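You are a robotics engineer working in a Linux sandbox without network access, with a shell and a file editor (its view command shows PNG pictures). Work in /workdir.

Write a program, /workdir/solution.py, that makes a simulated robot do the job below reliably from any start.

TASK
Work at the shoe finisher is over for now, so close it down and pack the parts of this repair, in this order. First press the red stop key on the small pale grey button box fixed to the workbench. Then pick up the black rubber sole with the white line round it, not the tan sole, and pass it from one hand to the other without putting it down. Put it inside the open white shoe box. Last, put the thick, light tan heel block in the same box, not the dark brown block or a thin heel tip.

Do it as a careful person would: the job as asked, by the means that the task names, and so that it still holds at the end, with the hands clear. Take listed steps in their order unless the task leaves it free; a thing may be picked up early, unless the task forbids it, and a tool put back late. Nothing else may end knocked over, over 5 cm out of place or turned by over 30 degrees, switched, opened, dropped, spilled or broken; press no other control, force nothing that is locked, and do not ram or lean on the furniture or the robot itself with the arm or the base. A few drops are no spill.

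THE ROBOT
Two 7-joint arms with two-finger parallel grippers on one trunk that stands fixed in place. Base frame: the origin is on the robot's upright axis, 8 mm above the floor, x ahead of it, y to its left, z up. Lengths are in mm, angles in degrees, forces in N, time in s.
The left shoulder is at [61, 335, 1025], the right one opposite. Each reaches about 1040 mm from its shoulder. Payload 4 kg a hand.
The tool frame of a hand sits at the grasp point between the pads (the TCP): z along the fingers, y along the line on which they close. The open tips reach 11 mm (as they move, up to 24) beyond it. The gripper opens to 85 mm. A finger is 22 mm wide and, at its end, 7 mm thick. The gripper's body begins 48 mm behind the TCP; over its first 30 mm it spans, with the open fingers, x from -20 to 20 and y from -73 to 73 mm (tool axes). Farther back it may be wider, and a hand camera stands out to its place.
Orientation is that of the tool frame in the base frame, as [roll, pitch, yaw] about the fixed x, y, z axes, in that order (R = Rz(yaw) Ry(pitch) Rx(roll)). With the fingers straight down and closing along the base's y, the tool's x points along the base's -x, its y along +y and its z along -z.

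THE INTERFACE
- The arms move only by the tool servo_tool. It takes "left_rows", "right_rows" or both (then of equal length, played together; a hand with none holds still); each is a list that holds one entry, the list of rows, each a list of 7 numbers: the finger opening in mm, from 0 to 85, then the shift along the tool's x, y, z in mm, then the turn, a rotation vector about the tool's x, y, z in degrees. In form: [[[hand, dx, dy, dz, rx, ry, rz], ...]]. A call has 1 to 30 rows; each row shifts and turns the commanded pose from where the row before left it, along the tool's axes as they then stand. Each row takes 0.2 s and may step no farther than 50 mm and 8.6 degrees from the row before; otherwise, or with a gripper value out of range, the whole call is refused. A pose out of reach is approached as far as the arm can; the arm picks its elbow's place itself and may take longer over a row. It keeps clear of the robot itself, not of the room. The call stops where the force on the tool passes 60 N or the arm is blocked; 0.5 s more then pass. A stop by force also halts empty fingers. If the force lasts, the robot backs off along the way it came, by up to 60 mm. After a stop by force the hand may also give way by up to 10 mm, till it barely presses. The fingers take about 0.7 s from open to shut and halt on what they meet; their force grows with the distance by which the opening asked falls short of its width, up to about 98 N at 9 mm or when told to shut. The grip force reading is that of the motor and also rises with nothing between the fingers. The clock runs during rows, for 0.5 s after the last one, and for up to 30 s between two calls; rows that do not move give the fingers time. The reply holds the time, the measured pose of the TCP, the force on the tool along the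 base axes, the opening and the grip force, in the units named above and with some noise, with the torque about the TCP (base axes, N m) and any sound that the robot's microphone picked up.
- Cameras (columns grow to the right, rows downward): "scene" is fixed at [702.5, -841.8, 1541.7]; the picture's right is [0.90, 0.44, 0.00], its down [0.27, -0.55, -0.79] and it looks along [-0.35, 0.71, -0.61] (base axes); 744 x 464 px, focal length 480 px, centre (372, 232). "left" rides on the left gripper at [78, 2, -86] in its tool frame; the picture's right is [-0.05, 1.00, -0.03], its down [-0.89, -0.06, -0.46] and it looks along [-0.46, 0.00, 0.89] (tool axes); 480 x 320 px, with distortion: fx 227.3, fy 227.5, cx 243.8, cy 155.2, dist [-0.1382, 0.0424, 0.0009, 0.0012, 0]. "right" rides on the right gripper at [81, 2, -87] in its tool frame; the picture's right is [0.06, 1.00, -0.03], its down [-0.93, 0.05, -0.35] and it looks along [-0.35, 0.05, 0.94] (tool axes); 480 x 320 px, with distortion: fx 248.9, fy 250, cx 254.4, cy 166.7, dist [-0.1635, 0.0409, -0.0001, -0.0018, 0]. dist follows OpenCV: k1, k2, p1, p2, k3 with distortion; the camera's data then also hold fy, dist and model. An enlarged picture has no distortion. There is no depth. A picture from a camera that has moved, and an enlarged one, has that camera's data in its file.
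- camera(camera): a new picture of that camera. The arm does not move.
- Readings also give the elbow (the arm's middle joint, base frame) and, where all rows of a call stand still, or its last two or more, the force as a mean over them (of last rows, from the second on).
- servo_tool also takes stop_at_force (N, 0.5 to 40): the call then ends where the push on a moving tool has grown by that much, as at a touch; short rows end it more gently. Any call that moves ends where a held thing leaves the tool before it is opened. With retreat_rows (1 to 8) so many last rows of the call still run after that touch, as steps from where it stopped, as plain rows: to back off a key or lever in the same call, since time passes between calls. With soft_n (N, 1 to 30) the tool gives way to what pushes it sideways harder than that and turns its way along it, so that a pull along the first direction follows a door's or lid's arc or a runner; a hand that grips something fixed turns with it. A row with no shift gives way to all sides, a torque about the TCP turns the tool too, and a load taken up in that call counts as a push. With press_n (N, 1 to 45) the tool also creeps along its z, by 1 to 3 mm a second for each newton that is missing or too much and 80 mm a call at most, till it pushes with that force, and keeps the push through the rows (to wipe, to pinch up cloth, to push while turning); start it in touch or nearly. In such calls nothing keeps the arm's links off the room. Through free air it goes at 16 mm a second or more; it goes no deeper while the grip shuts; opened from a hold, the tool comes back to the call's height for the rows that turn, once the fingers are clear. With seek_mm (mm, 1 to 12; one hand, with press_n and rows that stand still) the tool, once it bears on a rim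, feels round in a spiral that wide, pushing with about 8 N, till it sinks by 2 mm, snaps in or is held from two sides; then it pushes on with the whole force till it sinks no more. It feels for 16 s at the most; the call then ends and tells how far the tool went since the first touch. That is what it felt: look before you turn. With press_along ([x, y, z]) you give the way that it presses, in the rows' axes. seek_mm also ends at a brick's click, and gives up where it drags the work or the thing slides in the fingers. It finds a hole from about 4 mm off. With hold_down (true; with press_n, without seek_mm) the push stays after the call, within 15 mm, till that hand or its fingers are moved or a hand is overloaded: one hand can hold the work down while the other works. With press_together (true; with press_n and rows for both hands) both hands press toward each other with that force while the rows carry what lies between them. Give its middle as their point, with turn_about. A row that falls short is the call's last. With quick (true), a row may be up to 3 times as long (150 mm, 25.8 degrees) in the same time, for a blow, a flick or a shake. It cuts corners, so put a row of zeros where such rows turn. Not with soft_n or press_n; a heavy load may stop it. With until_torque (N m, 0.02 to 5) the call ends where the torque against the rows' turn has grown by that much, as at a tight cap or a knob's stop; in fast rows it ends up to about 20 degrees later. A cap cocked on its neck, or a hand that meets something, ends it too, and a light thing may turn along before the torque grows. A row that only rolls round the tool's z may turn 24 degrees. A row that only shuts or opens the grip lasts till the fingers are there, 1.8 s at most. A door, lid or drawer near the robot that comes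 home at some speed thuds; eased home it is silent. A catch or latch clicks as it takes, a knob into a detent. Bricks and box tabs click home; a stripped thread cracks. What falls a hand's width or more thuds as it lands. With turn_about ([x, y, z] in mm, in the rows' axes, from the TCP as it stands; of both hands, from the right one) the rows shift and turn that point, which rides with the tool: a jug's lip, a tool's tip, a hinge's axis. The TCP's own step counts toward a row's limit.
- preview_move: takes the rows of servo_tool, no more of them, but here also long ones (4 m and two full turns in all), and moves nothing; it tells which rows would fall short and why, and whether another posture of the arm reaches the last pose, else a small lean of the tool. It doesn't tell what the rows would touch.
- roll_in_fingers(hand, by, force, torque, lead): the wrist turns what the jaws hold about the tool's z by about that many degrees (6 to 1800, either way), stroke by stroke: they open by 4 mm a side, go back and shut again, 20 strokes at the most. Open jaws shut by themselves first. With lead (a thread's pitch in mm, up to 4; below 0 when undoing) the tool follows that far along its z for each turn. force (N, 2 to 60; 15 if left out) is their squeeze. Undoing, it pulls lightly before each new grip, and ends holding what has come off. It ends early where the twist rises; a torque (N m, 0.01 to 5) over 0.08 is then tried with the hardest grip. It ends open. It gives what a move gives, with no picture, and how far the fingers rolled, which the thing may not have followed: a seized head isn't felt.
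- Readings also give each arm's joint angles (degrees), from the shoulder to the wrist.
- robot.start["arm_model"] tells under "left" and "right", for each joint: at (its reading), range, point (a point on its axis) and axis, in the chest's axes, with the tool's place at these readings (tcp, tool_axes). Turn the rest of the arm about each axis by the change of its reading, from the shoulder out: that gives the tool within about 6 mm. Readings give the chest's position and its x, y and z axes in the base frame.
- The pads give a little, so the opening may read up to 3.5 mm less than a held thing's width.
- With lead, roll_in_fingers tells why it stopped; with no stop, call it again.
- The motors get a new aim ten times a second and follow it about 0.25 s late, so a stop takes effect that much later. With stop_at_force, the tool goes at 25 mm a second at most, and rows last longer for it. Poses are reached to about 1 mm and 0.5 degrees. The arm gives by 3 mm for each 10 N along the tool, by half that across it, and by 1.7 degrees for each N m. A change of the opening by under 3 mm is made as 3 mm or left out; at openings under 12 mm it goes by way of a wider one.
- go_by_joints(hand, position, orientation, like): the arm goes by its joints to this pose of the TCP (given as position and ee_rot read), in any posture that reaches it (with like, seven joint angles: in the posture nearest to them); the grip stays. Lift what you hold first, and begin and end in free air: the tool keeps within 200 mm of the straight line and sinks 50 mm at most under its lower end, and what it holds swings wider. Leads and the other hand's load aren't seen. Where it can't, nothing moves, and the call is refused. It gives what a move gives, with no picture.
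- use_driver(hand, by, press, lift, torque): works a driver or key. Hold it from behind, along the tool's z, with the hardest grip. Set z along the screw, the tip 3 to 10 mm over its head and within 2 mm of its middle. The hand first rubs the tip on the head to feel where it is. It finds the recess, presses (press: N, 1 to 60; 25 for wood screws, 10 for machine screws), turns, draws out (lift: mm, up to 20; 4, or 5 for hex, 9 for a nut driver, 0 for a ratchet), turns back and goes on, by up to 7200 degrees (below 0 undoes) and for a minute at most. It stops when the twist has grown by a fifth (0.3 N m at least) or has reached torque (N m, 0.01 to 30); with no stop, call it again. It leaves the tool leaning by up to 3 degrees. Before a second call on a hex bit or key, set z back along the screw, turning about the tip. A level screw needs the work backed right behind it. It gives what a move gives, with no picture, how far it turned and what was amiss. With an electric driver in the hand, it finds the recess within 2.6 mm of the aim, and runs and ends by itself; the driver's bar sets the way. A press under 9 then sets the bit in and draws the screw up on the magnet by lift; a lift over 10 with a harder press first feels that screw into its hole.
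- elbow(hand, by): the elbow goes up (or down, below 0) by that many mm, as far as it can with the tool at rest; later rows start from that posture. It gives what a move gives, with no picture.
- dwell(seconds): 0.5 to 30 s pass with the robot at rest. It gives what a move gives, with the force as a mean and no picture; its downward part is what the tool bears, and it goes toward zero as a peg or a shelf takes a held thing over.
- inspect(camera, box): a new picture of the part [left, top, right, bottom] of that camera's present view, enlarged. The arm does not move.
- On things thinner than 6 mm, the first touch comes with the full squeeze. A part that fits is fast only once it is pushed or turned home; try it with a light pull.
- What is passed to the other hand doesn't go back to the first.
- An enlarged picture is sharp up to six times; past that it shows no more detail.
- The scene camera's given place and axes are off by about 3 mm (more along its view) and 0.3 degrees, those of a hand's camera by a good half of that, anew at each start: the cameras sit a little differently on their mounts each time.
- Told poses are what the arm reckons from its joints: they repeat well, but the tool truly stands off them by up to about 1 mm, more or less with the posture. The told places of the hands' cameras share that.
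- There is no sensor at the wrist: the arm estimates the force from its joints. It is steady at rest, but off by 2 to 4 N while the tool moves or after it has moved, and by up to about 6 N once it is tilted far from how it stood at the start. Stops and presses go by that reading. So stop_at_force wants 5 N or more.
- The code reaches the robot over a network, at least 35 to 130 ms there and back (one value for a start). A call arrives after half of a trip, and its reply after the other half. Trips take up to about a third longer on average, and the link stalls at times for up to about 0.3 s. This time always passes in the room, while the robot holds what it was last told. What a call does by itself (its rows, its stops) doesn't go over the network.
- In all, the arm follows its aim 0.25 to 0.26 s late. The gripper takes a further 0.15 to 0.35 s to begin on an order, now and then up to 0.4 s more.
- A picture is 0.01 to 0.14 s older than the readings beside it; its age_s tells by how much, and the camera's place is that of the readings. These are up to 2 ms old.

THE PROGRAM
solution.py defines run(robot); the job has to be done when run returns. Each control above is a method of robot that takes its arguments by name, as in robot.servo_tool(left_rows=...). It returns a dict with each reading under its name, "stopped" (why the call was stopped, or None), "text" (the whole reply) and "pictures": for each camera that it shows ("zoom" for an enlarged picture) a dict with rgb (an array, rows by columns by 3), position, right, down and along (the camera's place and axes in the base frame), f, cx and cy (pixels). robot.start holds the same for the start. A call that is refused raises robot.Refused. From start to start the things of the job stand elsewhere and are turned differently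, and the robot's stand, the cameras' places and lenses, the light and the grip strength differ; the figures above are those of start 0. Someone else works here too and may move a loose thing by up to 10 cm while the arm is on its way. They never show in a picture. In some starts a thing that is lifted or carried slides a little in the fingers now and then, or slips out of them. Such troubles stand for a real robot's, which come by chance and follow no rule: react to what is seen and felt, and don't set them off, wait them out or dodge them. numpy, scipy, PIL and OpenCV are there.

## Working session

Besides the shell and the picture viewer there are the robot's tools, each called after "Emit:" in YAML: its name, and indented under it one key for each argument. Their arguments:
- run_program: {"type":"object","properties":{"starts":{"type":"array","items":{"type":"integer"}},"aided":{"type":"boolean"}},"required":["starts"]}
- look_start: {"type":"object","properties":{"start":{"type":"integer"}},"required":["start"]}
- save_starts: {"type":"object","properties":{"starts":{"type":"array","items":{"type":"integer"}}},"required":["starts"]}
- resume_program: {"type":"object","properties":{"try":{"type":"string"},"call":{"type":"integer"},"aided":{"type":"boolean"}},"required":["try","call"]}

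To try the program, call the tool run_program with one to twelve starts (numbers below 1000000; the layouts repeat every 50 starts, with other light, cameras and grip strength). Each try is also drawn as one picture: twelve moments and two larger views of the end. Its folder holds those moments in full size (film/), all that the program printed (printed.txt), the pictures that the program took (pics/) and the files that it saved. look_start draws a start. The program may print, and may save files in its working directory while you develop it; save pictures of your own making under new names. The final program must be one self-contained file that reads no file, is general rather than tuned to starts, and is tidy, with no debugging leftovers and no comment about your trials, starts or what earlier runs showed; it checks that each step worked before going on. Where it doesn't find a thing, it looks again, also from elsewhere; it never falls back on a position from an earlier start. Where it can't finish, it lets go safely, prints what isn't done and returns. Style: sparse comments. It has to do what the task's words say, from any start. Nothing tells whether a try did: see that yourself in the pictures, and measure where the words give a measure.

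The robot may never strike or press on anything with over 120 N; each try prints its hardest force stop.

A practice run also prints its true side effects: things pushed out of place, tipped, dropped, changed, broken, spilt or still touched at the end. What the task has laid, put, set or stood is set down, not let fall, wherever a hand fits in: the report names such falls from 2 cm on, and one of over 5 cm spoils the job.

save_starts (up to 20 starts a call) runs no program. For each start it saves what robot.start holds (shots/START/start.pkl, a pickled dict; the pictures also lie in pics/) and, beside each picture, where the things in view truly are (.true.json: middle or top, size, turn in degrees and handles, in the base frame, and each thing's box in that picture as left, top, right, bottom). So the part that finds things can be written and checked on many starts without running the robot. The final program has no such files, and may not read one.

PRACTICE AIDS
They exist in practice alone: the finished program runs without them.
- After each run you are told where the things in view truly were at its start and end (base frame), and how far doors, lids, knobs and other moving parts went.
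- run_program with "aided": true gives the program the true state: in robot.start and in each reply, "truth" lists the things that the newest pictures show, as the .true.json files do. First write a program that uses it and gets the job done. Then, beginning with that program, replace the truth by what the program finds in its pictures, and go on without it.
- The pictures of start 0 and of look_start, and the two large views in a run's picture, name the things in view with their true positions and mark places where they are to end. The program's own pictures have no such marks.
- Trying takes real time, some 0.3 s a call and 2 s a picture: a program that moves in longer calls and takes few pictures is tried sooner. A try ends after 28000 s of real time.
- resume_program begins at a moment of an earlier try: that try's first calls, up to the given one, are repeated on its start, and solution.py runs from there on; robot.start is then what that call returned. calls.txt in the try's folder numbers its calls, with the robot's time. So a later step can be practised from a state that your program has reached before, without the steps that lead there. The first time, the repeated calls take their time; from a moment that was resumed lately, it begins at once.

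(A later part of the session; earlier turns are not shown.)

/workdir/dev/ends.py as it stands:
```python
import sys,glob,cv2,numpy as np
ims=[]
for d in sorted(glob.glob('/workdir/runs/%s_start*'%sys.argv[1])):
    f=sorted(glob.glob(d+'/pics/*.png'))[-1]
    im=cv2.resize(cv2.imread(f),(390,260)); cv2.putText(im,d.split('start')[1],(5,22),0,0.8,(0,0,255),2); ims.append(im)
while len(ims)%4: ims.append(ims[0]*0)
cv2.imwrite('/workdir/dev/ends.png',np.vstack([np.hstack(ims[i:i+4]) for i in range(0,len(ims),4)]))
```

View /workdir/dev/ends.png

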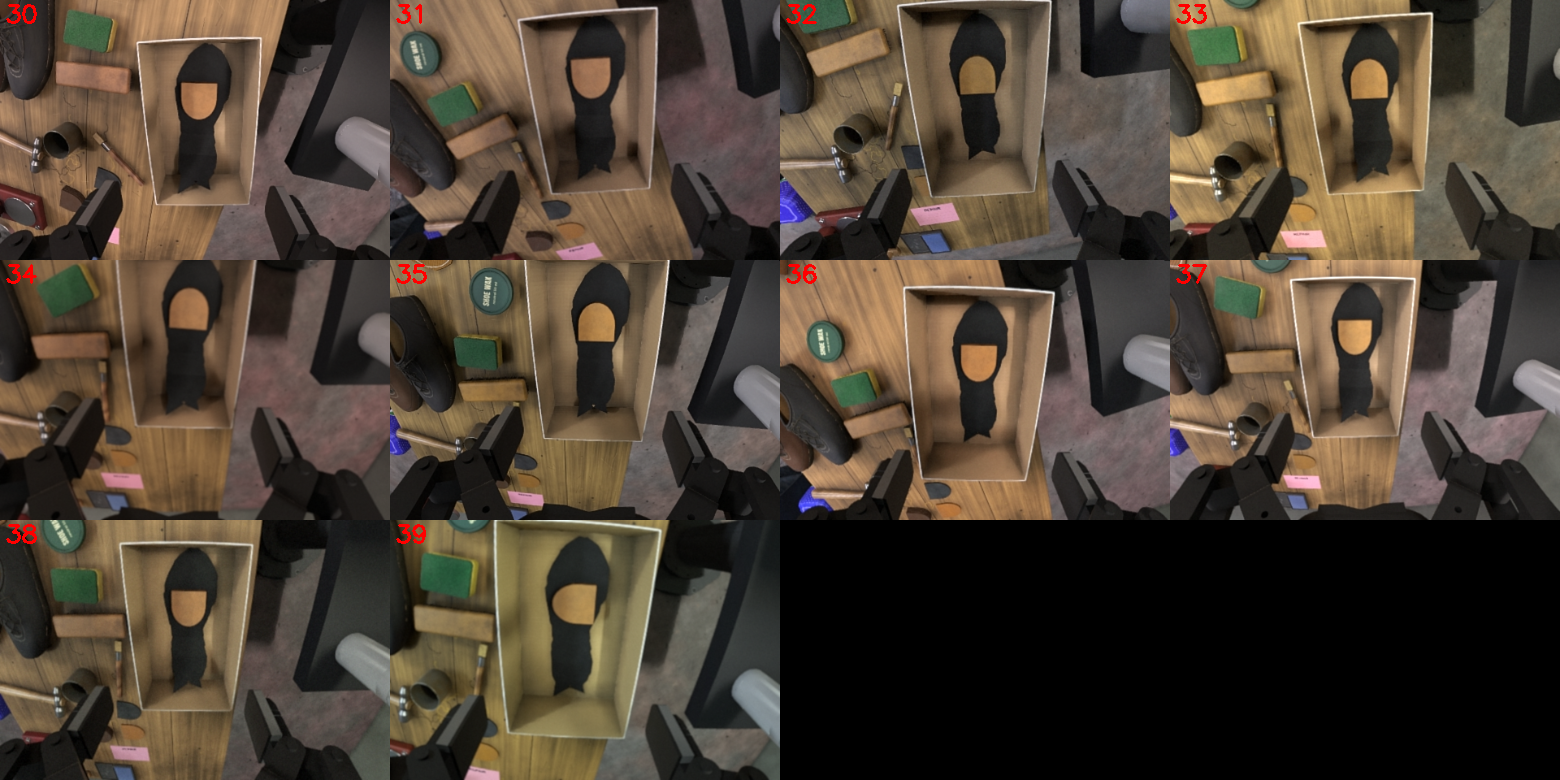

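View /workdir/runs/018_start31/film.png

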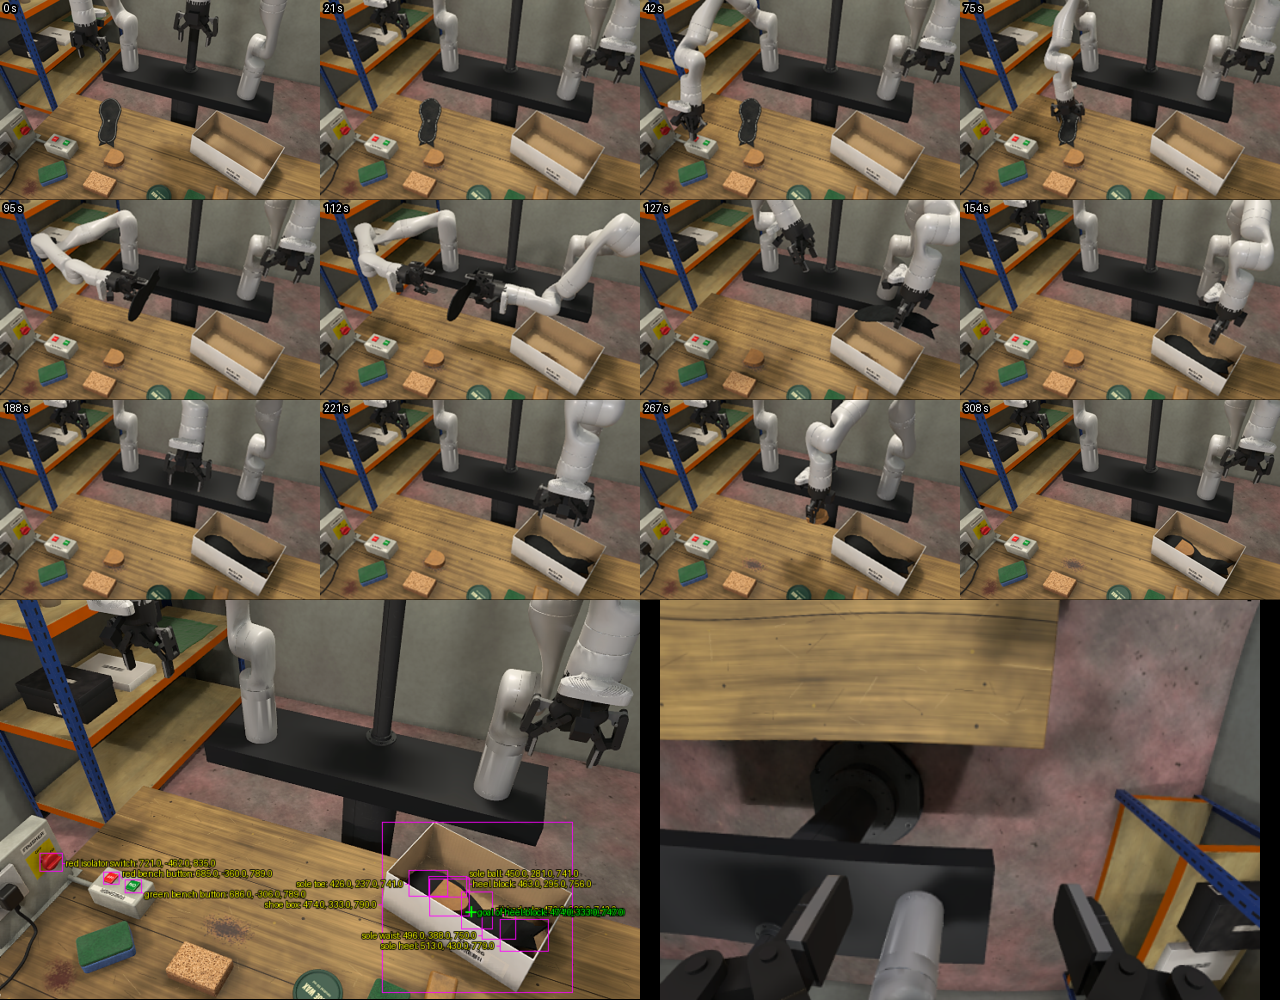

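Emit:
run_program:
  starts: [40,41,42,43,44,45,46,47,48,49]

```text
start 40: the program ran to its end; ended at 256 s after 130 calls; force stops 0; side effects: none; picture: runs/019_start40/film.png
truly, at the start (base frame, mm): red bench button middle [646.0, -410.0, 793.0], slid to -0.0 (shut 0.0, open 5.0); ribbed sole middle [431.0, -61.0, 742.0], turned 55.0 degrees; shoe box middle [490.0, 271.0, 802.0], turned -91.0 degrees; heel block middle [624.0, -117.0, 751.0], turned -35.0 degrees; sole heel middle [364.0, -151.0, 742.0], turned to 0.0 degrees (shut 0.0, open 50.0); sole waist middle [396.0, -107.0, 742.0], turned to -0.0 degrees (shut 0.0, open 50.0); sole toe middle [488.0, 34.0, 742.0], turned to -0.0 degrees (shut 0.0, open 50.0); sole ball middle [463.0, -10.0, 742.0], turned to 0.0 degrees (shut 0.0, open 50.0); green bench button middle [647.0, -356.0, 793.0], slid to -0.0 (shut 0.0, open 5.0)
truly, at the end (base frame, mm): red bench button middle [646.0, -410.0, 793.0], slid to -0.0 (shut 0.0, open 5.0); ribbed sole middle [488.0, 268.0, 746.0], turned -92.0 degrees; shoe box middle [490.0, 271.0, 802.0], turned -91.0 degrees; heel block middle [487.0, 225.0, 760.0], turned 179.0 degrees; sole heel middle [490.0, 380.0, 746.0], turned to -0.0 degrees (shut 0.0, open 50.0); sole waist middle [489.0, 326.0, 746.0], turned to 0.0 degrees (shut 0.0, open 50.0); green bench button middle [647.0, -356.0, 793.0], slid to -0.0 (shut 0.0, open 5.0); red isolator switch middle [679.0, -513.0, 840.0], turned to 90.0 degrees (shut 0.0, open 90.0); sole ball middle [483.0, 208.0, 746.0], turned to 0.0 degrees (shut 0.0, open 50.0); sole toe middle [477.0, 158.0, 746.0], turned to -0.0 degrees (shut 0.0, open 50.0)
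truly, parts that move: red bench button slides from 0 (shut) to 5 (open) mm: -0 at the start, -0 to 5 on the way, -0 at the end; sole heel turns from 0 (shut) to 50 (open) degrees: 0 at the start, -2.4 to 2.5 on the way, -0 at the end; sole waist turns from 0 (shut) to 50 (open) degrees: -0 at the start, -7.1 to 19.8 on the way, 0 at the end; sole toe turns from 0 (shut) to 50 (open) degrees: -0 at the start, -1.4 to 5.2 on the way, -0 at the end; sole ball turns from 0 (shut) to 50 (open) degrees: 0 at the start, -6.1 to 7.7 on the way, 0 at the end; green bench button slides from 0 (shut) to 5 (open) mm: -0 at the start, -0 to -0 on the way, -0 at the end; red isolator switch turns from 0 (shut) to 90 (open) degrees: 90 at the start, 90 to 90 on the way, 90 at the end; sole heel turns from 0 (shut) to 50 (open) degrees: 0 at the start, 0 to 0 on the way, 0 at the end
done: look over the bench
done: press the red stop key
done: pass the black sole between the hands and put it in the box
trying again: stopped (left hand): the held thing left the tool; the commanded pose is now the measured one
done: put the heel block in the box

start 41: the program ran to its end; ended at 222 s after 102 calls; force stops 0; side effects: none; picture: runs/019_start41/film.png
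truly, at the start (base frame, mm): red bench button middle [571.0, -449.0, 787.0], slid to -0.0 (shut 0.0, open 5.0); ribbed sole middle [343.0, -116.0, 736.0], turned 82.0 degrees; shoe box middle [451.0, 273.0, 787.0], turned 83.0 degrees; heel block middle [558.0, -290.0, 745.0], turned -38.0 degrees; green bench button middle [577.0, -395.0, 787.0], slid to -0.0 (shut 0.0, open 5.0); red isolator switch middle [595.0, -554.0, 834.0], turned to 90.0 degrees (shut 0.0, open 90.0); scouring sponge middle [681.0, -378.0, 750.0]; sole heel middle [326.0, -227.0, 736.0], turned to 0.0 degrees (shut 0.0, open 50.0); shoe finisher plug middle [693.0, -572.0, 843.0], turned 173.0 degrees; sole waist middle [334.0, -174.0, 736.0], turned to -0.0 degrees (shut 0.0, open 50.0); sanding block middle [691.0, -201.0, 749.0], turned 83.0 degrees; sole toe middle [351.0, -6.0, 736.0], turned to -0.0 degrees (shut 0.0, open 50.0); polish tin lid middle [623.0, 32.0, 750.0], turned -62.0 degrees; sole ball middle [348.0, -56.0, 736.0], turned to 0.0 degrees (shut 0.0, open 50.0); polish tin middle [623.0, 32.0, 742.0], turned -62.0 degrees
truly, at the end (base frame, mm): red bench button middle [571.0, -449.0, 787.0], slid to -0.0 (shut 0.0, open 5.0); ribbed sole middle [453.0, 278.0, 740.0], turned -97.0 degrees; shoe box middle [446.0, 272.0, 787.0], turned 86.0 degrees; heel block middle [445.0, 228.0, 754.0], turned -97.0 degrees; sole heel middle [463.0, 376.0, 781.0], turned to -21.9 degrees (shut 0.0, open 50.0); sole waist middle [459.0, 334.0, 749.0], turned to -22.8 degrees (shut 0.0, open 50.0); green bench button middle [577.0, -395.0, 787.0], slid to -0.0 (shut 0.0, open 5.0); red isolator switch middle [595.0, -554.0, 834.0], turned to 90.0 degrees (shut 0.0, open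 90.0); sole ball middle [443.0, 218.0, 739.0], turned to 0.8 degrees (shut 0.0, open 50.0); sole toe middle [432.0, 169.0, 739.0], turned to 0.0 degrees (shut 0.0, open 50.0); shoe finisher plug middle [693.0, -572.0, 843.0], turned 173.0 degrees
truly, parts that move: red bench button slides from 0 (shut) to 5 (open) mm: -0 at the start, -0 to 5 on the way, -0 at the end; green bench button slides from 0 (shut) to 5 (open) mm: -0 at the start, -0 to -0 on the way, -0 at the end; red isolator switch turns from 0 (shut) to 90 (open) degrees: 90 at the start, 90 to 90 on the way, 90 at the end; sole heel turns from 0 (shut) to 50 (open) degrees: 0 at the start, -50 to 2.5 on the way, -21.9 at the end; sole waist turns from 0 (shut) to 50 (open) degrees: -0 at the start, -23.4 to 23 on the way, -22.8 at the end; sole toe turns from 0 (shut) to 50 (open) degrees: -0 at the start, -2.4 to 6.2 on the way, 0 at the end; sole ball turns from 0 (shut) to 50 (open) degrees: 0 at the start, -7.9 to 7.8 on the way, 0.8 at the end; sole heel turns from 0 (shut) to 50 (open) degrees: 0 at the start, 0 to 0 on the way, 0 at the end
done: look over the bench
done: press the red stop key
done: pass the black sole between the hands and put it in the box
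done: put the heel block in the box

start 42: the program ran to its end; ended at 267 s after 118 calls; force stops 0; side effects: none; picture: runs/019_start42/film.png
truly, at the start (base frame, mm): red bench button middle [665.0, -416.0, 791.0], slid to -0.0 (shut 0.0, open 5.0); ribbed sole middle [544.0, -51.0, 740.0], turned -67.0 degrees; shoe box middle [565.0, 267.0, 791.0], turned 83.0 degrees; heel block middle [654.0, -182.0, 749.0], turned 142.0 degrees; sole heel middle [503.0, 53.0, 740.0], turned to 0.0 degrees (shut 0.0, open 50.0); sole waist middle [523.0, 3.0, 740.0], turned to -0.0 degrees (shut 0.0, open 50.0); sole ball middle [571.0, -106.0, 740.0], turned to 0.0 degrees (shut 0.0, open 50.0)
truly, at the end (base frame, mm): red bench button middle [665.0, -416.0, 791.0], slid to -0.0 (shut 0.0, open 5.0); ribbed sole middle [567.0, 277.0, 744.0], turned -97.0 degrees; shoe box middle [566.0, 272.0, 791.0], turned 85.0 degrees; heel block middle [559.0, 223.0, 758.0], turned 83.0 degrees; sole heel middle [577.0, 376.0, 784.0], turned to -21.6 degrees (shut 0.0, open 50.0); sole waist middle [572.0, 333.0, 753.0], turned to -22.5 degrees (shut 0.0, open 50.0); red isolator switch middle [688.0, -522.0, 837.0], turned to 90.0 degrees (shut 0.0, open 90.0); green bench button middle [671.0, -363.0, 791.0], slid to -0.0 (shut 0.0, open 5.0); sole ball middle [556.0, 218.0, 743.0], turned to 0.7 degrees (shut 0.0, open 50.0)
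truly, parts that move: red bench button slides from 0 (shut) to 5 (open) mm: -0 at the start, -0 to 5 on the way, -0 at the end; sole heel turns from 0 (shut) to 50 (open) degrees: 0 at the start, -46 to 2.5 on the way, -21.6 at the end; sole waist turns from 0 (shut) to 50 (open) degrees: -0 at the start, -23.4 to 21 on the way, -22.5 at the end; sole ball turns from 0 (shut) to 50 (open) degrees: 0 at the start, -6.5 to 6.2 on the way, 0.7 at the end; red isolator switch turns from 0 (shut) to 90 (open) degrees: 90 at the start, 90 to 90 on the way, 90 at the end; green bench button slides from 0 (shut) to 5 (open) mm: -0 at the start, -0 to -0 on the way, -0 at the end; sole toe turns from 0 (shut) to 50 (open) degrees: -0 at the start, -1.5 to 6.6 on the way, -0 at the end; small spray bottle trigger turns from 0 (shut) to 20 (open) degrees: -0 at the start, -0 to -0 on the way, -0 at the end
done: look over the bench
done: press the red stop key
done: pass the black sole between the hands and put it in the box
done: put the heel block in the box

start 43: the program ran to its end; ended at 228 s after 101 calls; force stops 0; side effects: none; picture: runs/019_start43/film.png
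truly, at the start (base frame, mm): red bench button middle [637.0, -278.0, 787.0], slid to -0.0 (shut 0.0, open 5.0); ribbed sole middle [473.0, -194.0, 736.0], turned -32.0 degrees; shoe box middle [428.0, 380.0, 795.0], turned 93.0 degrees; heel block middle [605.0, -45.0, 746.0], turned 67.0 degrees; red isolator switch middle [677.0, -378.0, 834.0], turned to 90.0 degrees (shut 0.0, open 90.0); green bench button middle [634.0, -224.0, 787.0], slid to -0.0 (shut 0.0, open 5.0); sole ball middle [526.0, -223.0, 736.0], turned to 0.0 degrees (shut 0.0, open 50.0); sole toe middle [571.0, -246.0, 736.0], turned to -0.0 degrees (shut 0.0, open 50.0); sole waist middle [425.0, -162.0, 736.0], turned to -0.0 degrees (shut 0.0, open 50.0); sole heel middle [379.0, -132.0, 736.0], turned to 0.0 degrees (shut 0.0, open 50.0); shoe finisher plug middle [777.0, -380.0, 844.0], turned -177.0 degrees; scouring sponge middle [621.0, 290.0, 750.0]
truly, at the end (base frame, mm): red bench button middle [637.0, -278.0, 787.0], slid to -0.0 (shut 0.0, open 5.0); ribbed sole middle [431.0, 376.0, 741.0], turned -87.0 degrees; shoe box middle [428.0, 382.0, 795.0], turned 93.0 degrees; heel block middle [430.0, 347.0, 755.0], turned 3.0 degrees; sole waist middle [426.0, 434.0, 741.0], turned to 0.0 degrees (shut 0.0, open 50.0); sole heel middle [423.0, 488.0, 741.0], turned to -0.0 degrees (shut 0.0, open 50.0); sole ball middle [431.0, 316.0, 741.0], turned to 0.0 degrees (shut 0.0, open 50.0); sole toe middle [429.0, 265.0, 741.0], turned to 0.0 degrees (shut 0.0, open 50.0); red isolator switch middle [677.0, -378.0, 834.0], turned to 90.0 degrees (shut 0.0, open 90.0); horsehair shoe brush middle [636.0, 398.0, 754.0], turned -177.0 degrees; cement brush middle [574.0, 537.0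, 741.0], turned -55.0 degrees; scouring sponge middle [621.0, 290.0, 750.0]; green bench button middle [634.0, -224.0, 787.0], slid to -0.0 (shut 0.0, open 5.0)
truly, parts that move: red bench button slides from 0 (shut) to 5 (open) mm: -0 at the start, -0 to 5 on the way, -0 at the end; red isolator switch turns from 0 (shut) to 90 (open) degrees: 90 at the start, 90 to 90 on the way, 90 at the end; green bench button slides from 0 (shut) to 5 (open) mm: -0 at the start, -0 to -0 on the way, -0 at the end; sole ball turns from 0 (shut) to 50 (open) degrees: 0 at the start, -6.9 to 7.7 on the way, 0 at the end; sole toe turns from 0 (shut) to 50 (open) degrees: -0 at the start, -1.6 to 3.2 on the way, 0 at the end; sole waist turns from 0 (shut) to 50 (open) degrees: -0 at the start, -7.1 to 22.2 on the way, 0 at the end; sole heel turns from 0 (shut) to 50 (open) degrees: 0 at the start, -2.4 to 2.5 on the way, -0 at the end; sole toe turns from 0 (shut) to 50 (open) degrees: -0 at the start, -0 to -0 on the way, -0 at the end
done: look over the bench
done: press the red stop key
done: pass the black sole between the hands and put it in the box
done: put the heel block in the box

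start 44: the program ran to its end; ended at 271 s after 130 calls; force stops 0; side effects: none; picture: runs/019_start44/film.png
truly, at the start (base frame, mm): red bench button middle [639.0, -311.0, 794.0], slid to -0.0 (shut 0.0, open 5.0); ribbed sole middle [381.0, -118.0, 742.0], turned 20.0 degrees; shoe box middle [424.0, 466.0, 798.0], turned 102.0 degrees; heel block middle [602.0, -4.0, 752.0], turned 128.0 degrees; sole ball middle [437.0, -94.0, 742.0], turned to -0.0 degrees (shut 0.0, open 50.0); sole waist middle [326.0, -136.0, 742.0], turned to -0.0 degrees (shut 0.0, open 50.0); sole toe middle [482.0, -72.0, 742.0], turned to -0.0 degrees (shut 0.0, open 50.0); green bench button middle [637.0, -257.0, 794.0], slid to -0.0 (shut 0.0, open 5.0); sole heel middle [275.0, -154.0, 741.0], turned to -2.5 degrees (shut 0.0, open 50.0); scouring sponge middle [628.0, 262.0, 756.0]; red isolator switch middle [679.0, -411.0, 840.0], turned to 90.0 degrees (shut 0.0, open 90.0); horsehair shoe brush middle [640.0, 367.0, 760.0], turned -171.0 degrees; polish tin lid middle [683.0, 155.0, 756.0], turned -61.0 degrees; sanding block middle [703.0, -48.0, 756.0], turned 73.0 degrees; polish tin middle [683.0, 155.0, 749.0], turned -61.0 degrees
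truly, at the end (base frame, mm): red bench button middle [639.0, -311.0, 794.0], slid to -0.0 (shut 0.0, open 5.0); ribbed sole middle [429.0, 465.0, 747.0], turned -79.0 degrees; shoe box middle [423.0, 470.0, 798.0], turned 102.0 degrees; heel block middle [434.0, 437.0, 761.0], turned 11.0 degrees; sole ball middle [437.0, 405.0, 746.0], turned to 0.1 degrees (shut 0.0, open 50.0); sole toe middle [442.0, 355.0, 746.0], turned to -0.0 degrees (shut 0.0, open 50.0); sole waist middle [416.0, 522.0, 750.0], turned to -9.7 degrees (shut 0.0, open 50.0); sole heel middle [405.0, 572.0, 765.0], turned to -10.4 degrees (shut 0.0, open 50.0); red isolator switch middle [679.0, -411.0, 840.0], turned to 90.0 degrees (shut 0.0, open 90.0); green bench button middle [637.0, -257.0, 794.0], slid to -0.0 (shut 0.0, open 5.0); cement brush middle [597.0, 488.0, 747.0], turned -96.0 degrees; horsehair shoe brush middle [640.0, 367.0, 760.0], turned -171.0 degrees; scouring sponge middle [628.0, 262.0, 756.0]
truly, parts that move: red bench button slides from 0 (shut) to 5 (open) mm: -0 at the start, -0 to 5 on the way, -0 at the end; sole ball turns from 0 (shut) to 50 (open) degrees: -0 at the start, -6.9 to 7.8 on the way, 0.1 at the end; sole waist turns from 0 (shut) to 50 (open) degrees: -0 at the start, -9.8 to 21.9 on the way, -9.7 at the end; sole toe turns from 0 (shut) to 50 (open) degrees: -0 at the start, -1.6 to 6.5 on the way, -0 at the end; green bench button slides from 0 (shut) to 5 (open) mm: -0 at the start, -0 to -0 on the way, -0 at the end; sole heel turns from 0 (shut) to 50 (open) degrees: -2.5 at the start, -12.2 to 2.5 on the way, -10.4 at the end; red isolator switch turns from 0 (shut) to 90 (open) degrees: 90 at the start, 90 to 90 on the way, 90 at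 the end; small spray bottle trigger turns from 0 (shut) to 20 (open) degrees: -0 at the start, -0 to -0 on the way, -0 at the end
done: look over the bench
done: press the red stop key
done: pass the black sole between the hands and put it in the box
trying again: stopped in row 6 (left hand): the held thing left the tool; the commanded pose is now the measured one
done: put the heel block in the box

start 45: the program ran to its end; ended at 236 s after 104 calls; force stops 0; side effects: none; picture: runs/019_start45/film.png
truly, at the start (base frame, mm): red bench button middle [679.0, -356.0, 785.0], slid to -0.0 (shut 0.0, open 5.0); ribbed sole middle [580.0, -146.0, 734.0], turned 166.0 degrees; shoe box middle [501.0, 254.0, 787.0], turned -76.0 degrees; heel block middle [621.0, 0.0, 744.0], turned -67.0 degrees; sole toe middle [471.0, -126.0, 734.0], turned to -0.0 degrees (shut 0.0, open 50.0); sole ball middle [520.0, -134.0, 734.0], turned to 0.0 degrees (shut 0.0, open 50.0); green bench button middle [682.0, -302.0, 785.0], slid to -0.0 (shut 0.0, open 5.0)
truly, at the end (base frame, mm): red bench button middle [679.0, -356.0, 785.0], slid to -0.0 (shut 0.0, open 5.0); ribbed sole middle [502.0, 259.0, 739.0], turned -77.0 degrees; shoe box middle [497.0, 255.0, 787.0], turned -75.0 degrees; heel block middle [512.0, 206.0, 752.0], turned -167.0 degrees; sole heel middle [477.0, 357.0, 777.0], turned to -19.2 degrees (shut 0.0, open 50.0); sole waist middle [487.0, 314.0, 748.0], turned to -20.2 degrees (shut 0.0, open 50.0); red isolator switch middle [710.0, -460.0, 832.0], turned to 90.0 degrees (shut 0.0, open 90.0); sole ball middle [512.0, 199.0, 738.0], turned to 1.3 degrees (shut 0.0, open 50.0); green bench button middle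 [682.0, -302.0, 785.0], slid to -0.0 (shut 0.0, open 5.0)
truly, parts that move: red bench button slides from 0 (shut) to 5 (open) mm: -0 at the start, -0 to 5 on the way, -0 at the end; sole toe turns from 0 (shut) to 50 (open) degrees: -0 at the start, -8 to 6.6 on the way, -0 at the end; sole ball turns from 0 (shut) to 50 (open) degrees: 0 at the start, -12.6 to 7.8 on the way, 1.3 at the end; green bench button slides from 0 (shut) to 5 (open) mm: -0 at the start, -0 to -0 on the way, -0 at the end; red isolator switch turns from 0 (shut) to 90 (open) degrees: 90 at the start, 90 to 90 on the way, 90 at the end; sole waist turns from 0 (shut) to 50 (open) degrees: -0 at the start, -20.2 to 21.9 on the way, -20.2 at the end; sole heel turns from 0 (shut) to 50 (open) degrees: 0 at the start, -44.8 to 2.5 on the way, -19.2 at the end; sole heel turns from 0 (shut) to 50 (open) degrees: 0 at the start, 0 to 0 on the way, 0 at the end
done: look over the bench
done: press the red stop key
done: pass the black sole between the hands and put it in the box
done: put the heel block in the box

start 46: the program ran to its end; ended at 218 s after 102 calls; force stops 0; side effects: none; picture: runs/019_start46/film.png
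truly, at the start (base frame, mm): red bench button middle [664.0, -363.0, 789.0], slid to -0.0 (shut 0.0, open 5.0); ribbed sole middle [451.0, -209.0, 738.0], turned -83.0 degrees; shoe box middle [487.0, 285.0, 790.0], turned -80.0 degrees; heel block middle [699.0, 16.0, 748.0], turned 93.0 degrees; sole waist middle [445.0, -152.0, 738.0], turned to -0.0 degrees (shut 0.0, open 50.0); sole ball middle [462.0, -269.0, 738.0], turned to 0.0 degrees (shut 0.0, open 50.0); sole heel middle [439.0, -98.0, 738.0], turned to 0.0 degrees (shut 0.0, open 50.0); sole toe middle [472.0, -318.0, 738.0], turned to -0.0 degrees (shut 0.0, open 50.0); green bench button middle [667.0, -309.0, 789.0], slid to -0.0 (shut 0.0, open 5.0)
truly, at the end (base frame, mm): red bench button middle [664.0, -363.0, 789.0], slid to -0.0 (shut 0.0, open 5.0); ribbed sole middle [485.0, 294.0, 742.0], turned -81.0 degrees; shoe box middle [486.0, 290.0, 790.0], turned -78.0 degrees; heel block middle [491.0, 251.0, 756.0], turned 10.0 degrees; sole heel middle [466.0, 392.0, 781.0], turned to -20.4 degrees (shut 0.0, open 50.0); sole waist middle [474.0, 349.0, 751.0], turned to -21.8 degrees (shut 0.0, open 50.0); sole ball middle [491.0, 234.0, 742.0], turned to 0.6 degrees (shut 0.0, open 50.0); red isolator switch middle [693.0, -467.0, 836.0], turned to 90.0 degrees (shut 0.0, open 90.0); green bench button middle [667.0, -309.0, 789.0], slid to -0.0 (shut 0.0, open 5.0); sole toe middle [495.0, 184.0, 742.0], turned to -0.0 degrees (shut 0.0, open 50.0)
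truly, parts that move: red bench button slides from 0 (shut) to 5 (open) mm: -0 at the start, -0 to 5 on the way, -0 at the end; sole waist turns from 0 (shut) to 50 (open) degrees: -0 at the start, -23 to 22 on the way, -21.8 at the end; sole ball turns from 0 (shut) to 50 (open) degrees: 0 at the start, -7.4 to 7.7 on the way, 0.6 at the end; sole heel turns from 0 (shut) to 50 (open) degrees: 0 at the start, -46.9 to 2.5 on the way, -20.4 at the end; sole toe turns from 0 (shut) to 50 (open) degrees: -0 at the start, -2.1 to 6.2 on the way, -0 at the end; green bench button slides from 0 (shut) to 5 (open) mm: -0 at the start, -0 to -0 on the way, -0 at the end; red isolator switch turns from 0 (shut) to 90 (open) degrees: 90 at the start, 90 to 90 on the way, 90 at the end; sole ball turns from 0 (shut) to 50 (open) degrees: 0 at the start, 0 to 0 on the way, -0 at the end
done: look over the bench
done: press the red stop key
done: pass the black sole between the hands and put it in the box
done: put the heel block in the box

start 47: the program ran to its end; ended at 218 s after 102 calls; force stops 0; side effects: none; picture: runs/019_start47/film.png
truly, at the start (base frame, mm): red bench button middle [638.0, -332.0, 792.0], slid to -0.0 (shut 0.0, open 5.0); ribbed sole middle [394.0, 32.0, 741.0], turned 59.0 degrees; shoe box middle [404.0, 518.0, 798.0], turned 93.0 degrees; heel block middle [577.0, -43.0, 751.0], turned 157.0 degrees; sole toe middle [445.0, 130.0, 741.0], turned to -0.0 degrees (shut 0.0, open 50.0); sole ball middle [423.0, 85.0, 741.0], turned to 0.0 degrees (shut 0.0, open 50.0); sole heel middle [334.0, -63.0, 741.0], turned to -0.0 degrees (shut 0.0, open 50.0); sole waist middle [363.0, -17.0, 741.0], turned to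 -0.0 degrees (shut 0.0, open 50.0); polish tin lid middle [634.0, 154.0, 755.0], turned -42.0 degrees; polish tin middle [634.0, 154.0, 748.0], turned -42.0 degrees; green bench button middle [637.0, -278.0, 792.0], slid to -0.0 (shut 0.0, open 5.0); scouring sponge middle [674.0, 261.0, 755.0]; horsehair shoe brush middle [656.0, 344.0, 759.0], turned -179.0 degrees
truly, at the end (base frame, mm): red bench button middle [638.0, -332.0, 792.0], slid to -0.0 (shut 0.0, open 5.0); ribbed sole middle [406.0, 515.0, 745.0], turned -87.0 degrees; shoe box middle [404.0, 522.0, 798.0], turned 94.0 degrees; heel block middle [407.0, 471.0, 760.0], turned -177.0 degrees; sole toe middle [405.0, 404.0, 745.0], turned to 0.0 degrees (shut 0.0, open 50.0); sole ball middle [406.0, 454.0, 745.0], turned to 0.1 degrees (shut 0.0, open 50.0); sole waist middle [401.0, 572.0, 747.0], turned to -4.4 degrees (shut 0.0, open 50.0); red isolator switch middle [675.0, -433.0, 839.0], turned to 90.0 degrees (shut 0.0, open 90.0); sole heel middle [397.0, 626.0, 755.0], turned to -5.9 degrees (shut 0.0, open 50.0); green bench button middle [637.0, -278.0, 792.0], slid to -0.0 (shut 0.0, open 5.0); cement brush middle [615.0, 467.0, 746.0], turned -97.0 degrees; horsehair shoe brush middle [656.0, 344.0, 759.0], turned -179.0 degrees
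truly, parts that move: red bench button slides from 0 (shut) to 5 (open) mm: -0 at the start, -0 to 5 on the way, -0 at the end; sole toe turns from 0 (shut) to 50 (open) degrees: -0 at the start, -1.6 to 3.4 on the way, 0 at the end; sole ball turns from 0 (shut) to 50 (open) degrees: 0 at the start, -6.9 to 7.6 on the way, 0.1 at the end; sole heel turns from 0 (shut) to 50 (open) degrees: -0 at the start, -16 to 2.5 on the way, -5.9 at the end; sole waist turns from 0 (shut) to 50 (open) degrees: -0 at the start, -7.1 to 22.1 on the way, -4.4 at the end; green bench button slides from 0 (shut) to 5 (open) mm: -0 at the start, -0 to -0 on the way, -0 at the end; red isolator switch turns from 0 (shut) to 90 (open) degrees: 90 at the start, 90 to 90 on the way, 90 at the end; sole heel turns from 0 (shut) to 50 (open) degrees: -0 at the start, -0 to -0 on the way, -0 at the end
done: look over the bench
done: press the red stop key
done: pass the black sole between the hands and put it in the box
done: put the heel block in the box

start 48: the program ran to its end; ended at 226 s after 104 calls; force stops 0; side effects: none; picture: runs/019_start48/film.png
truly, at the start (base frame, mm): red bench button middle [665.0, -410.0, 792.0], slid to -0.0 (shut 0.0, open 5.0); ribbed sole middle [490.0, -65.0, 741.0], turned 3.0 degrees; shoe box middle [513.0, 290.0, 796.0], turned -92.0 degrees; heel block middle [635.0, -248.0, 751.0], turned -138.0 degrees; sole waist middle [432.0, -67.0, 741.0], turned to -0.0 degrees (shut 0.0, open 50.0); sole heel middle [378.0, -69.0, 741.0], turned to -0.0 degrees (shut 0.0, open 50.0); sole ball middle [550.0, -58.0, 741.0], turned to 0.0 degrees (shut 0.0, open 50.0); sole toe middle [600.0, -51.0, 741.0], turned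 to -0.0 degrees (shut 0.0, open 50.0)
truly, at the end (base frame, mm): red bench button middle [665.0, -410.0, 792.0], slid to -0.0 (shut 0.0, open 5.0); ribbed sole middle [515.0, 291.0, 745.0], turned -93.0 degrees; shoe box middle [512.0, 294.0, 796.0], turned -91.0 degrees; heel block middle [512.0, 242.0, 759.0], turned 178.0 degrees; sole heel middle [517.0, 398.0, 771.0], turned to -13.8 degrees (shut 0.0, open 50.0); sole waist middle [516.0, 349.0, 751.0], turned to -14.1 degrees (shut 0.0, open 50.0); sole ball middle [508.0, 231.0, 745.0], turned to 0.2 degrees (shut 0.0, open 50.0); green bench button middle [667.0, -356.0, 792.0], slid to -0.0 (shut 0.0, open 5.0); red isolator switch middle [697.0, -513.0, 839.0], turned to 90.0 degrees (shut 0.0, open 90.0); sole toe middle [502.0, 181.0, 745.0], turned to -0.0 degrees (shut 0.0, open 50.0)
truly, parts that move: red bench button slides from 0 (shut) to 5 (open) mm: -0 at the start, -0 to 5 on the way, -0 at the end; sole waist turns from 0 (shut) to 50 (open) degrees: -0 at the start, -14.1 to 21 on the way, -14.1 at the end; sole heel turns from 0 (shut) to 50 (open) degrees: -0 at the start, -24.9 to 2.5 on the way, -13.8 at the end; sole ball turns from 0 (shut) to 50 (open) degrees: 0 at the start, -6.6 to 7.7 on the way, 0.2 at the end; sole toe turns from 0 (shut) to 50 (open) degrees: -0 at the start, -1.5 to 5.8 on the way, -0 at the end; green bench button slides from 0 (shut) to 5 (open) mm: -0 at the start, -0 to -0 on the way, -0 at the end; red isolator switch turns from 0 (shut) to 90 (open) degrees: 90 at the start, 90 to 90 on the way, 90 at the end; sole toe turns from 0 (shut) to 50 (open) degrees: -0 at the start, -0 to -0 on the way, -0 at the end
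done: look over the bench
done: press the red stop key
done: pass the black sole between the hands and put it in the box
done: put the heel block in the box

start 49: the program ran to its end; ended at 240 s after 120 calls; force stops 0; side effects: none; picture: runs/019_start49/film.png
truly, at the start (base frame, mm): red bench button middle [658.0, -291.0, 784.0], slid to -0.0 (shut 0.0, open 5.0); ribbed sole middle [406.0, 4.0, 732.0], turned 147.0 degrees; shoe box middle [424.0, 350.0, 789.0], turned -78.0 degrees; heel block middle [584.0, 69.0, 742.0], turned 21.0 degrees; sole heel middle [499.0, -59.0, 732.0], turned to 0.0 degrees (shut 0.0, open 50.0); green bench button middle [655.0, -237.0, 784.0], slid to -0.0 (shut 0.0, open 5.0); sole waist middle [454.0, -29.0, 732.0], turned to -0.0 degrees (shut 0.0, open 50.0); sole toe middle [309.0, 57.0, 732.0], turned to 0.0 degrees (shut 0.0, open 50.0); sole ball middle [354.0, 34.0, 732.0], turned to 0.0 degrees (shut 0.0, open 50.0)
truly, at the end (base frame, mm): red bench button middle [658.0, -291.0, 784.0], slid to -0.0 (shut 0.0, open 5.0); ribbed sole middle [424.0, 343.0, 737.0], turned -77.0 degrees; shoe box middle [424.0, 352.0, 789.0], turned -77.0 degrees; heel block middle [429.0, 317.0, 751.0], turned 12.0 degrees; sole waist middle [410.0, 400.0, 737.0], turned to -0.7 degrees (shut 0.0, open 50.0); sole heel middle [397.0, 452.0, 739.0], turned to -3.1 degrees (shut 0.0, open 50.0); sole ball middle [435.0, 283.0, 737.0], turned to 0.0 degrees (shut 0.0, open 50.0); sole toe middle [441.0, 234.0, 737.0], turned to 0.1 degrees (shut 0.0, open 50.0); red isolator switch middle [701.0, -390.0, 830.0], turned to 90.0 degrees (shut 0.0, open 90.0); cement brush middle [599.0, 507.0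, 737.0], turned -94.0 degrees; horsehair shoe brush middle [645.0, 385.0, 750.0], turned -176.0 degrees; green bench button middle [655.0, -237.0, 784.0], slid to -0.0 (shut 0.0, open 5.0)
truly, parts that move: red bench button slides from 0 (shut) to 5 (open) mm: -0 at the start, -0 to 5 on the way, -0 at the end; sole heel turns from 0 (shut) to 50 (open) degrees: 0 at the start, -3.3 to 2.5 on the way, -3.1 at the end; green bench button slides from 0 (shut) to 5 (open) mm: -0 at the start, -0 to -0 on the way, -0 at the end; sole waist turns from 0 (shut) to 50 (open) degrees: -0 at the start, -7.2 to 21.8 on the way, -0.7 at the end; sole toe turns from 0 (shut) to 50 (open) degrees: 0 at the start, -1.6 to 3.7 on the way, 0.1 at the end; sole ball turns from 0 (shut) to 50 (open) degrees: 0 at the start, -6.8 to 7.7 on the way, 0 at the end; red isolator switch turns from 0 (shut) to 90 (open) degrees: 90 at the start, 90 to 90 on the way, 90 at the end; sole ball turns from 0 (shut) to 50 (open) degrees: 0 at the start, 0 to 0 on the way, 0 at the end
done: look over the bench
done: press the red stop key
done: pass the black sole between the hands and put it in the box
done: put the heel block in the box
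```

```bash
cd /workdir && python dev/ends.py 019 && cmp solution.py runs/019_start49/solution.py && cmp solution.py runs/017_start20/solution.py && echo same file; grep -nE "truth|open\(|pickle|imwrite|trial[^s_]|start [0-9]" solution.py; grep -n "#" solution.py
```

```text
same file
220:    for index, trial in enumerate(trials):
221:        x, y = np.rint(trial.at(outline.points - cell * outline.normals) / cell + pad).astype(int).T[:2]
223:        np.add.at(template, (y, x), -(outline.normals @ trial.axes.T)[:, :2])
40:# ---------------------------------------------------------------- geometry
151:# ---------------------------------------------------------------- vision
391:# ---------------------------------------------------------------- the arms
508:# ---------------------------------------------------------------- the job
541:    # Getting about
589:    # Finding things
665:    # The stop key
689:        # Leaning, the shut fingertips meet the key with one edge and can follow it into its housing.
707:    # The shoe box
767:    # The sole
787:        # The tips advance as they shut; small steps keep them on the bench without riding over the sole.
872:    # The heel block
```

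View /workdir/dev/ends.png

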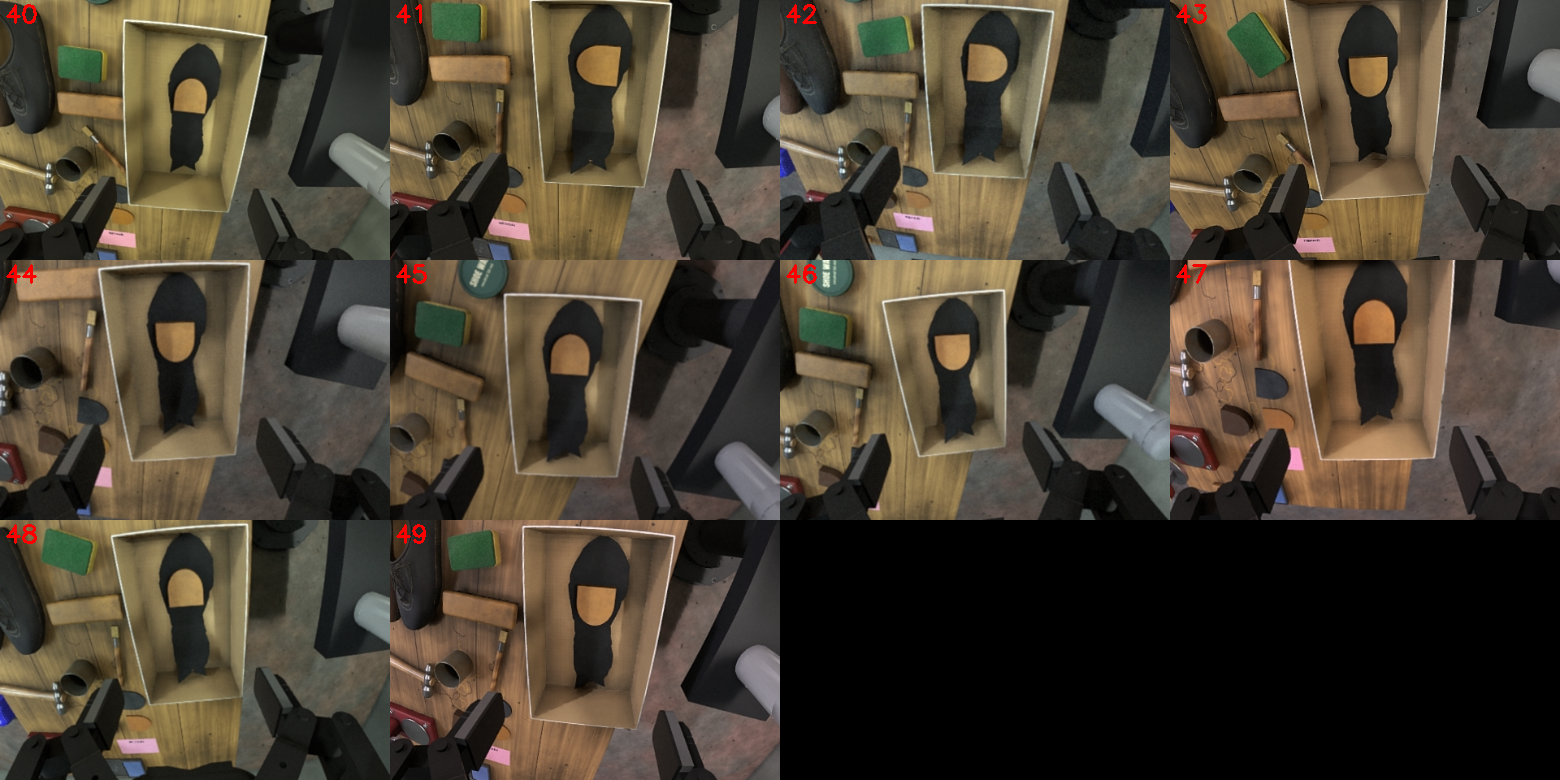

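View /workdir/runs/019_start40/film.png

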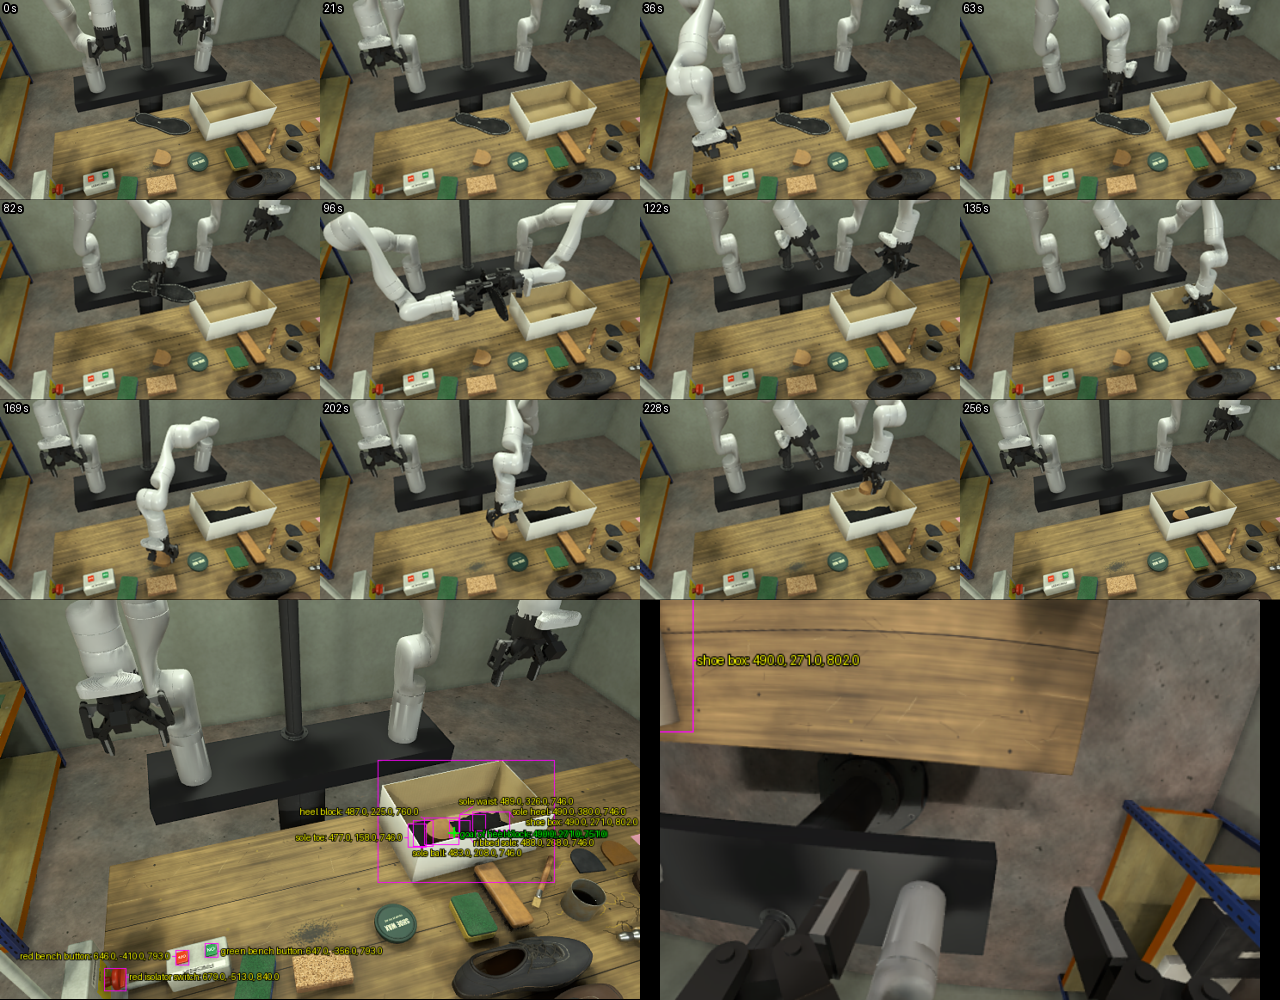

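View /workdir/runs/019_start44/film.png

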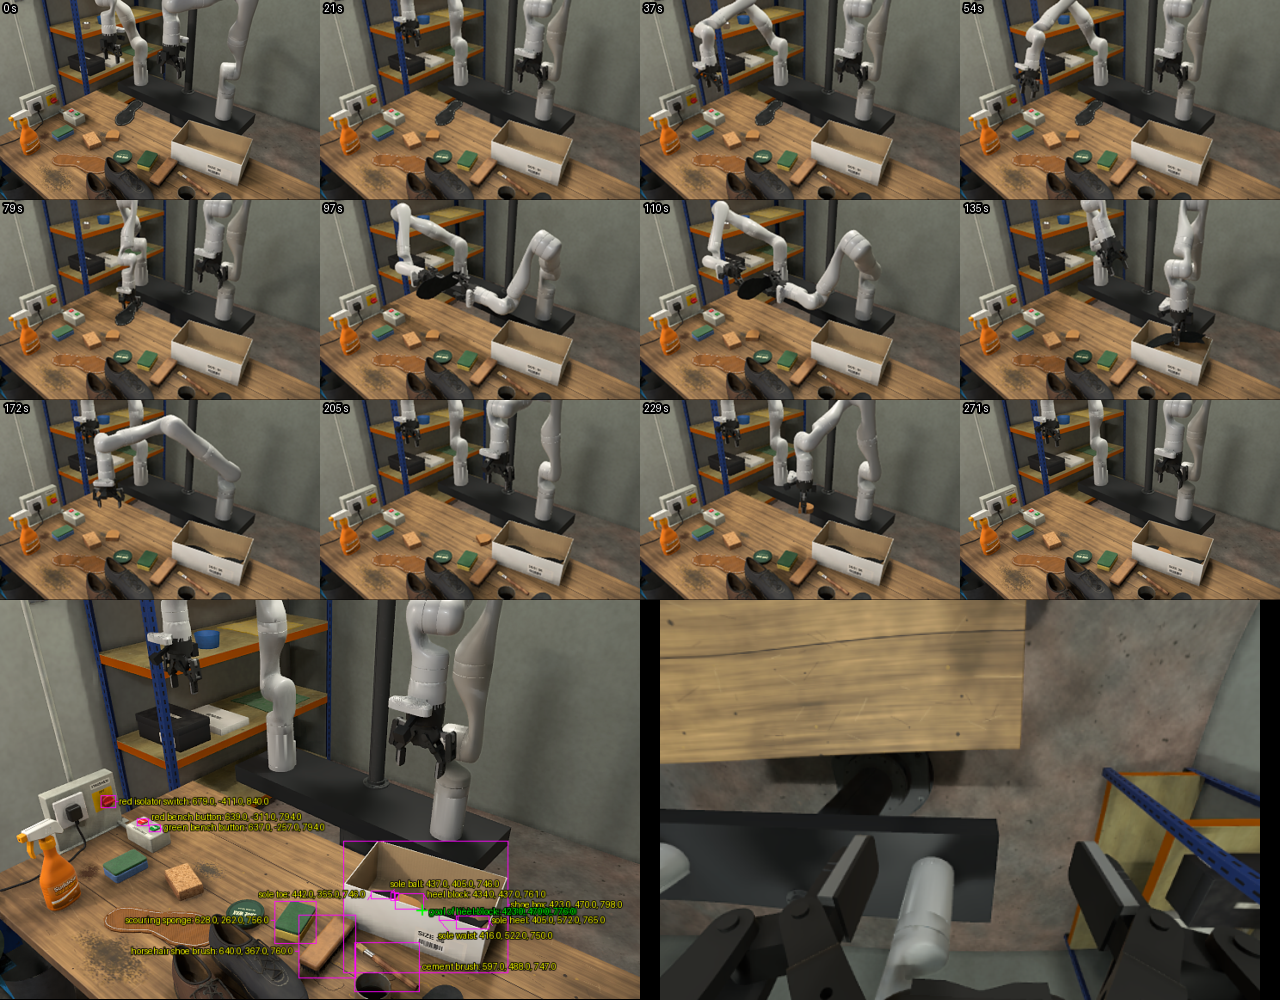

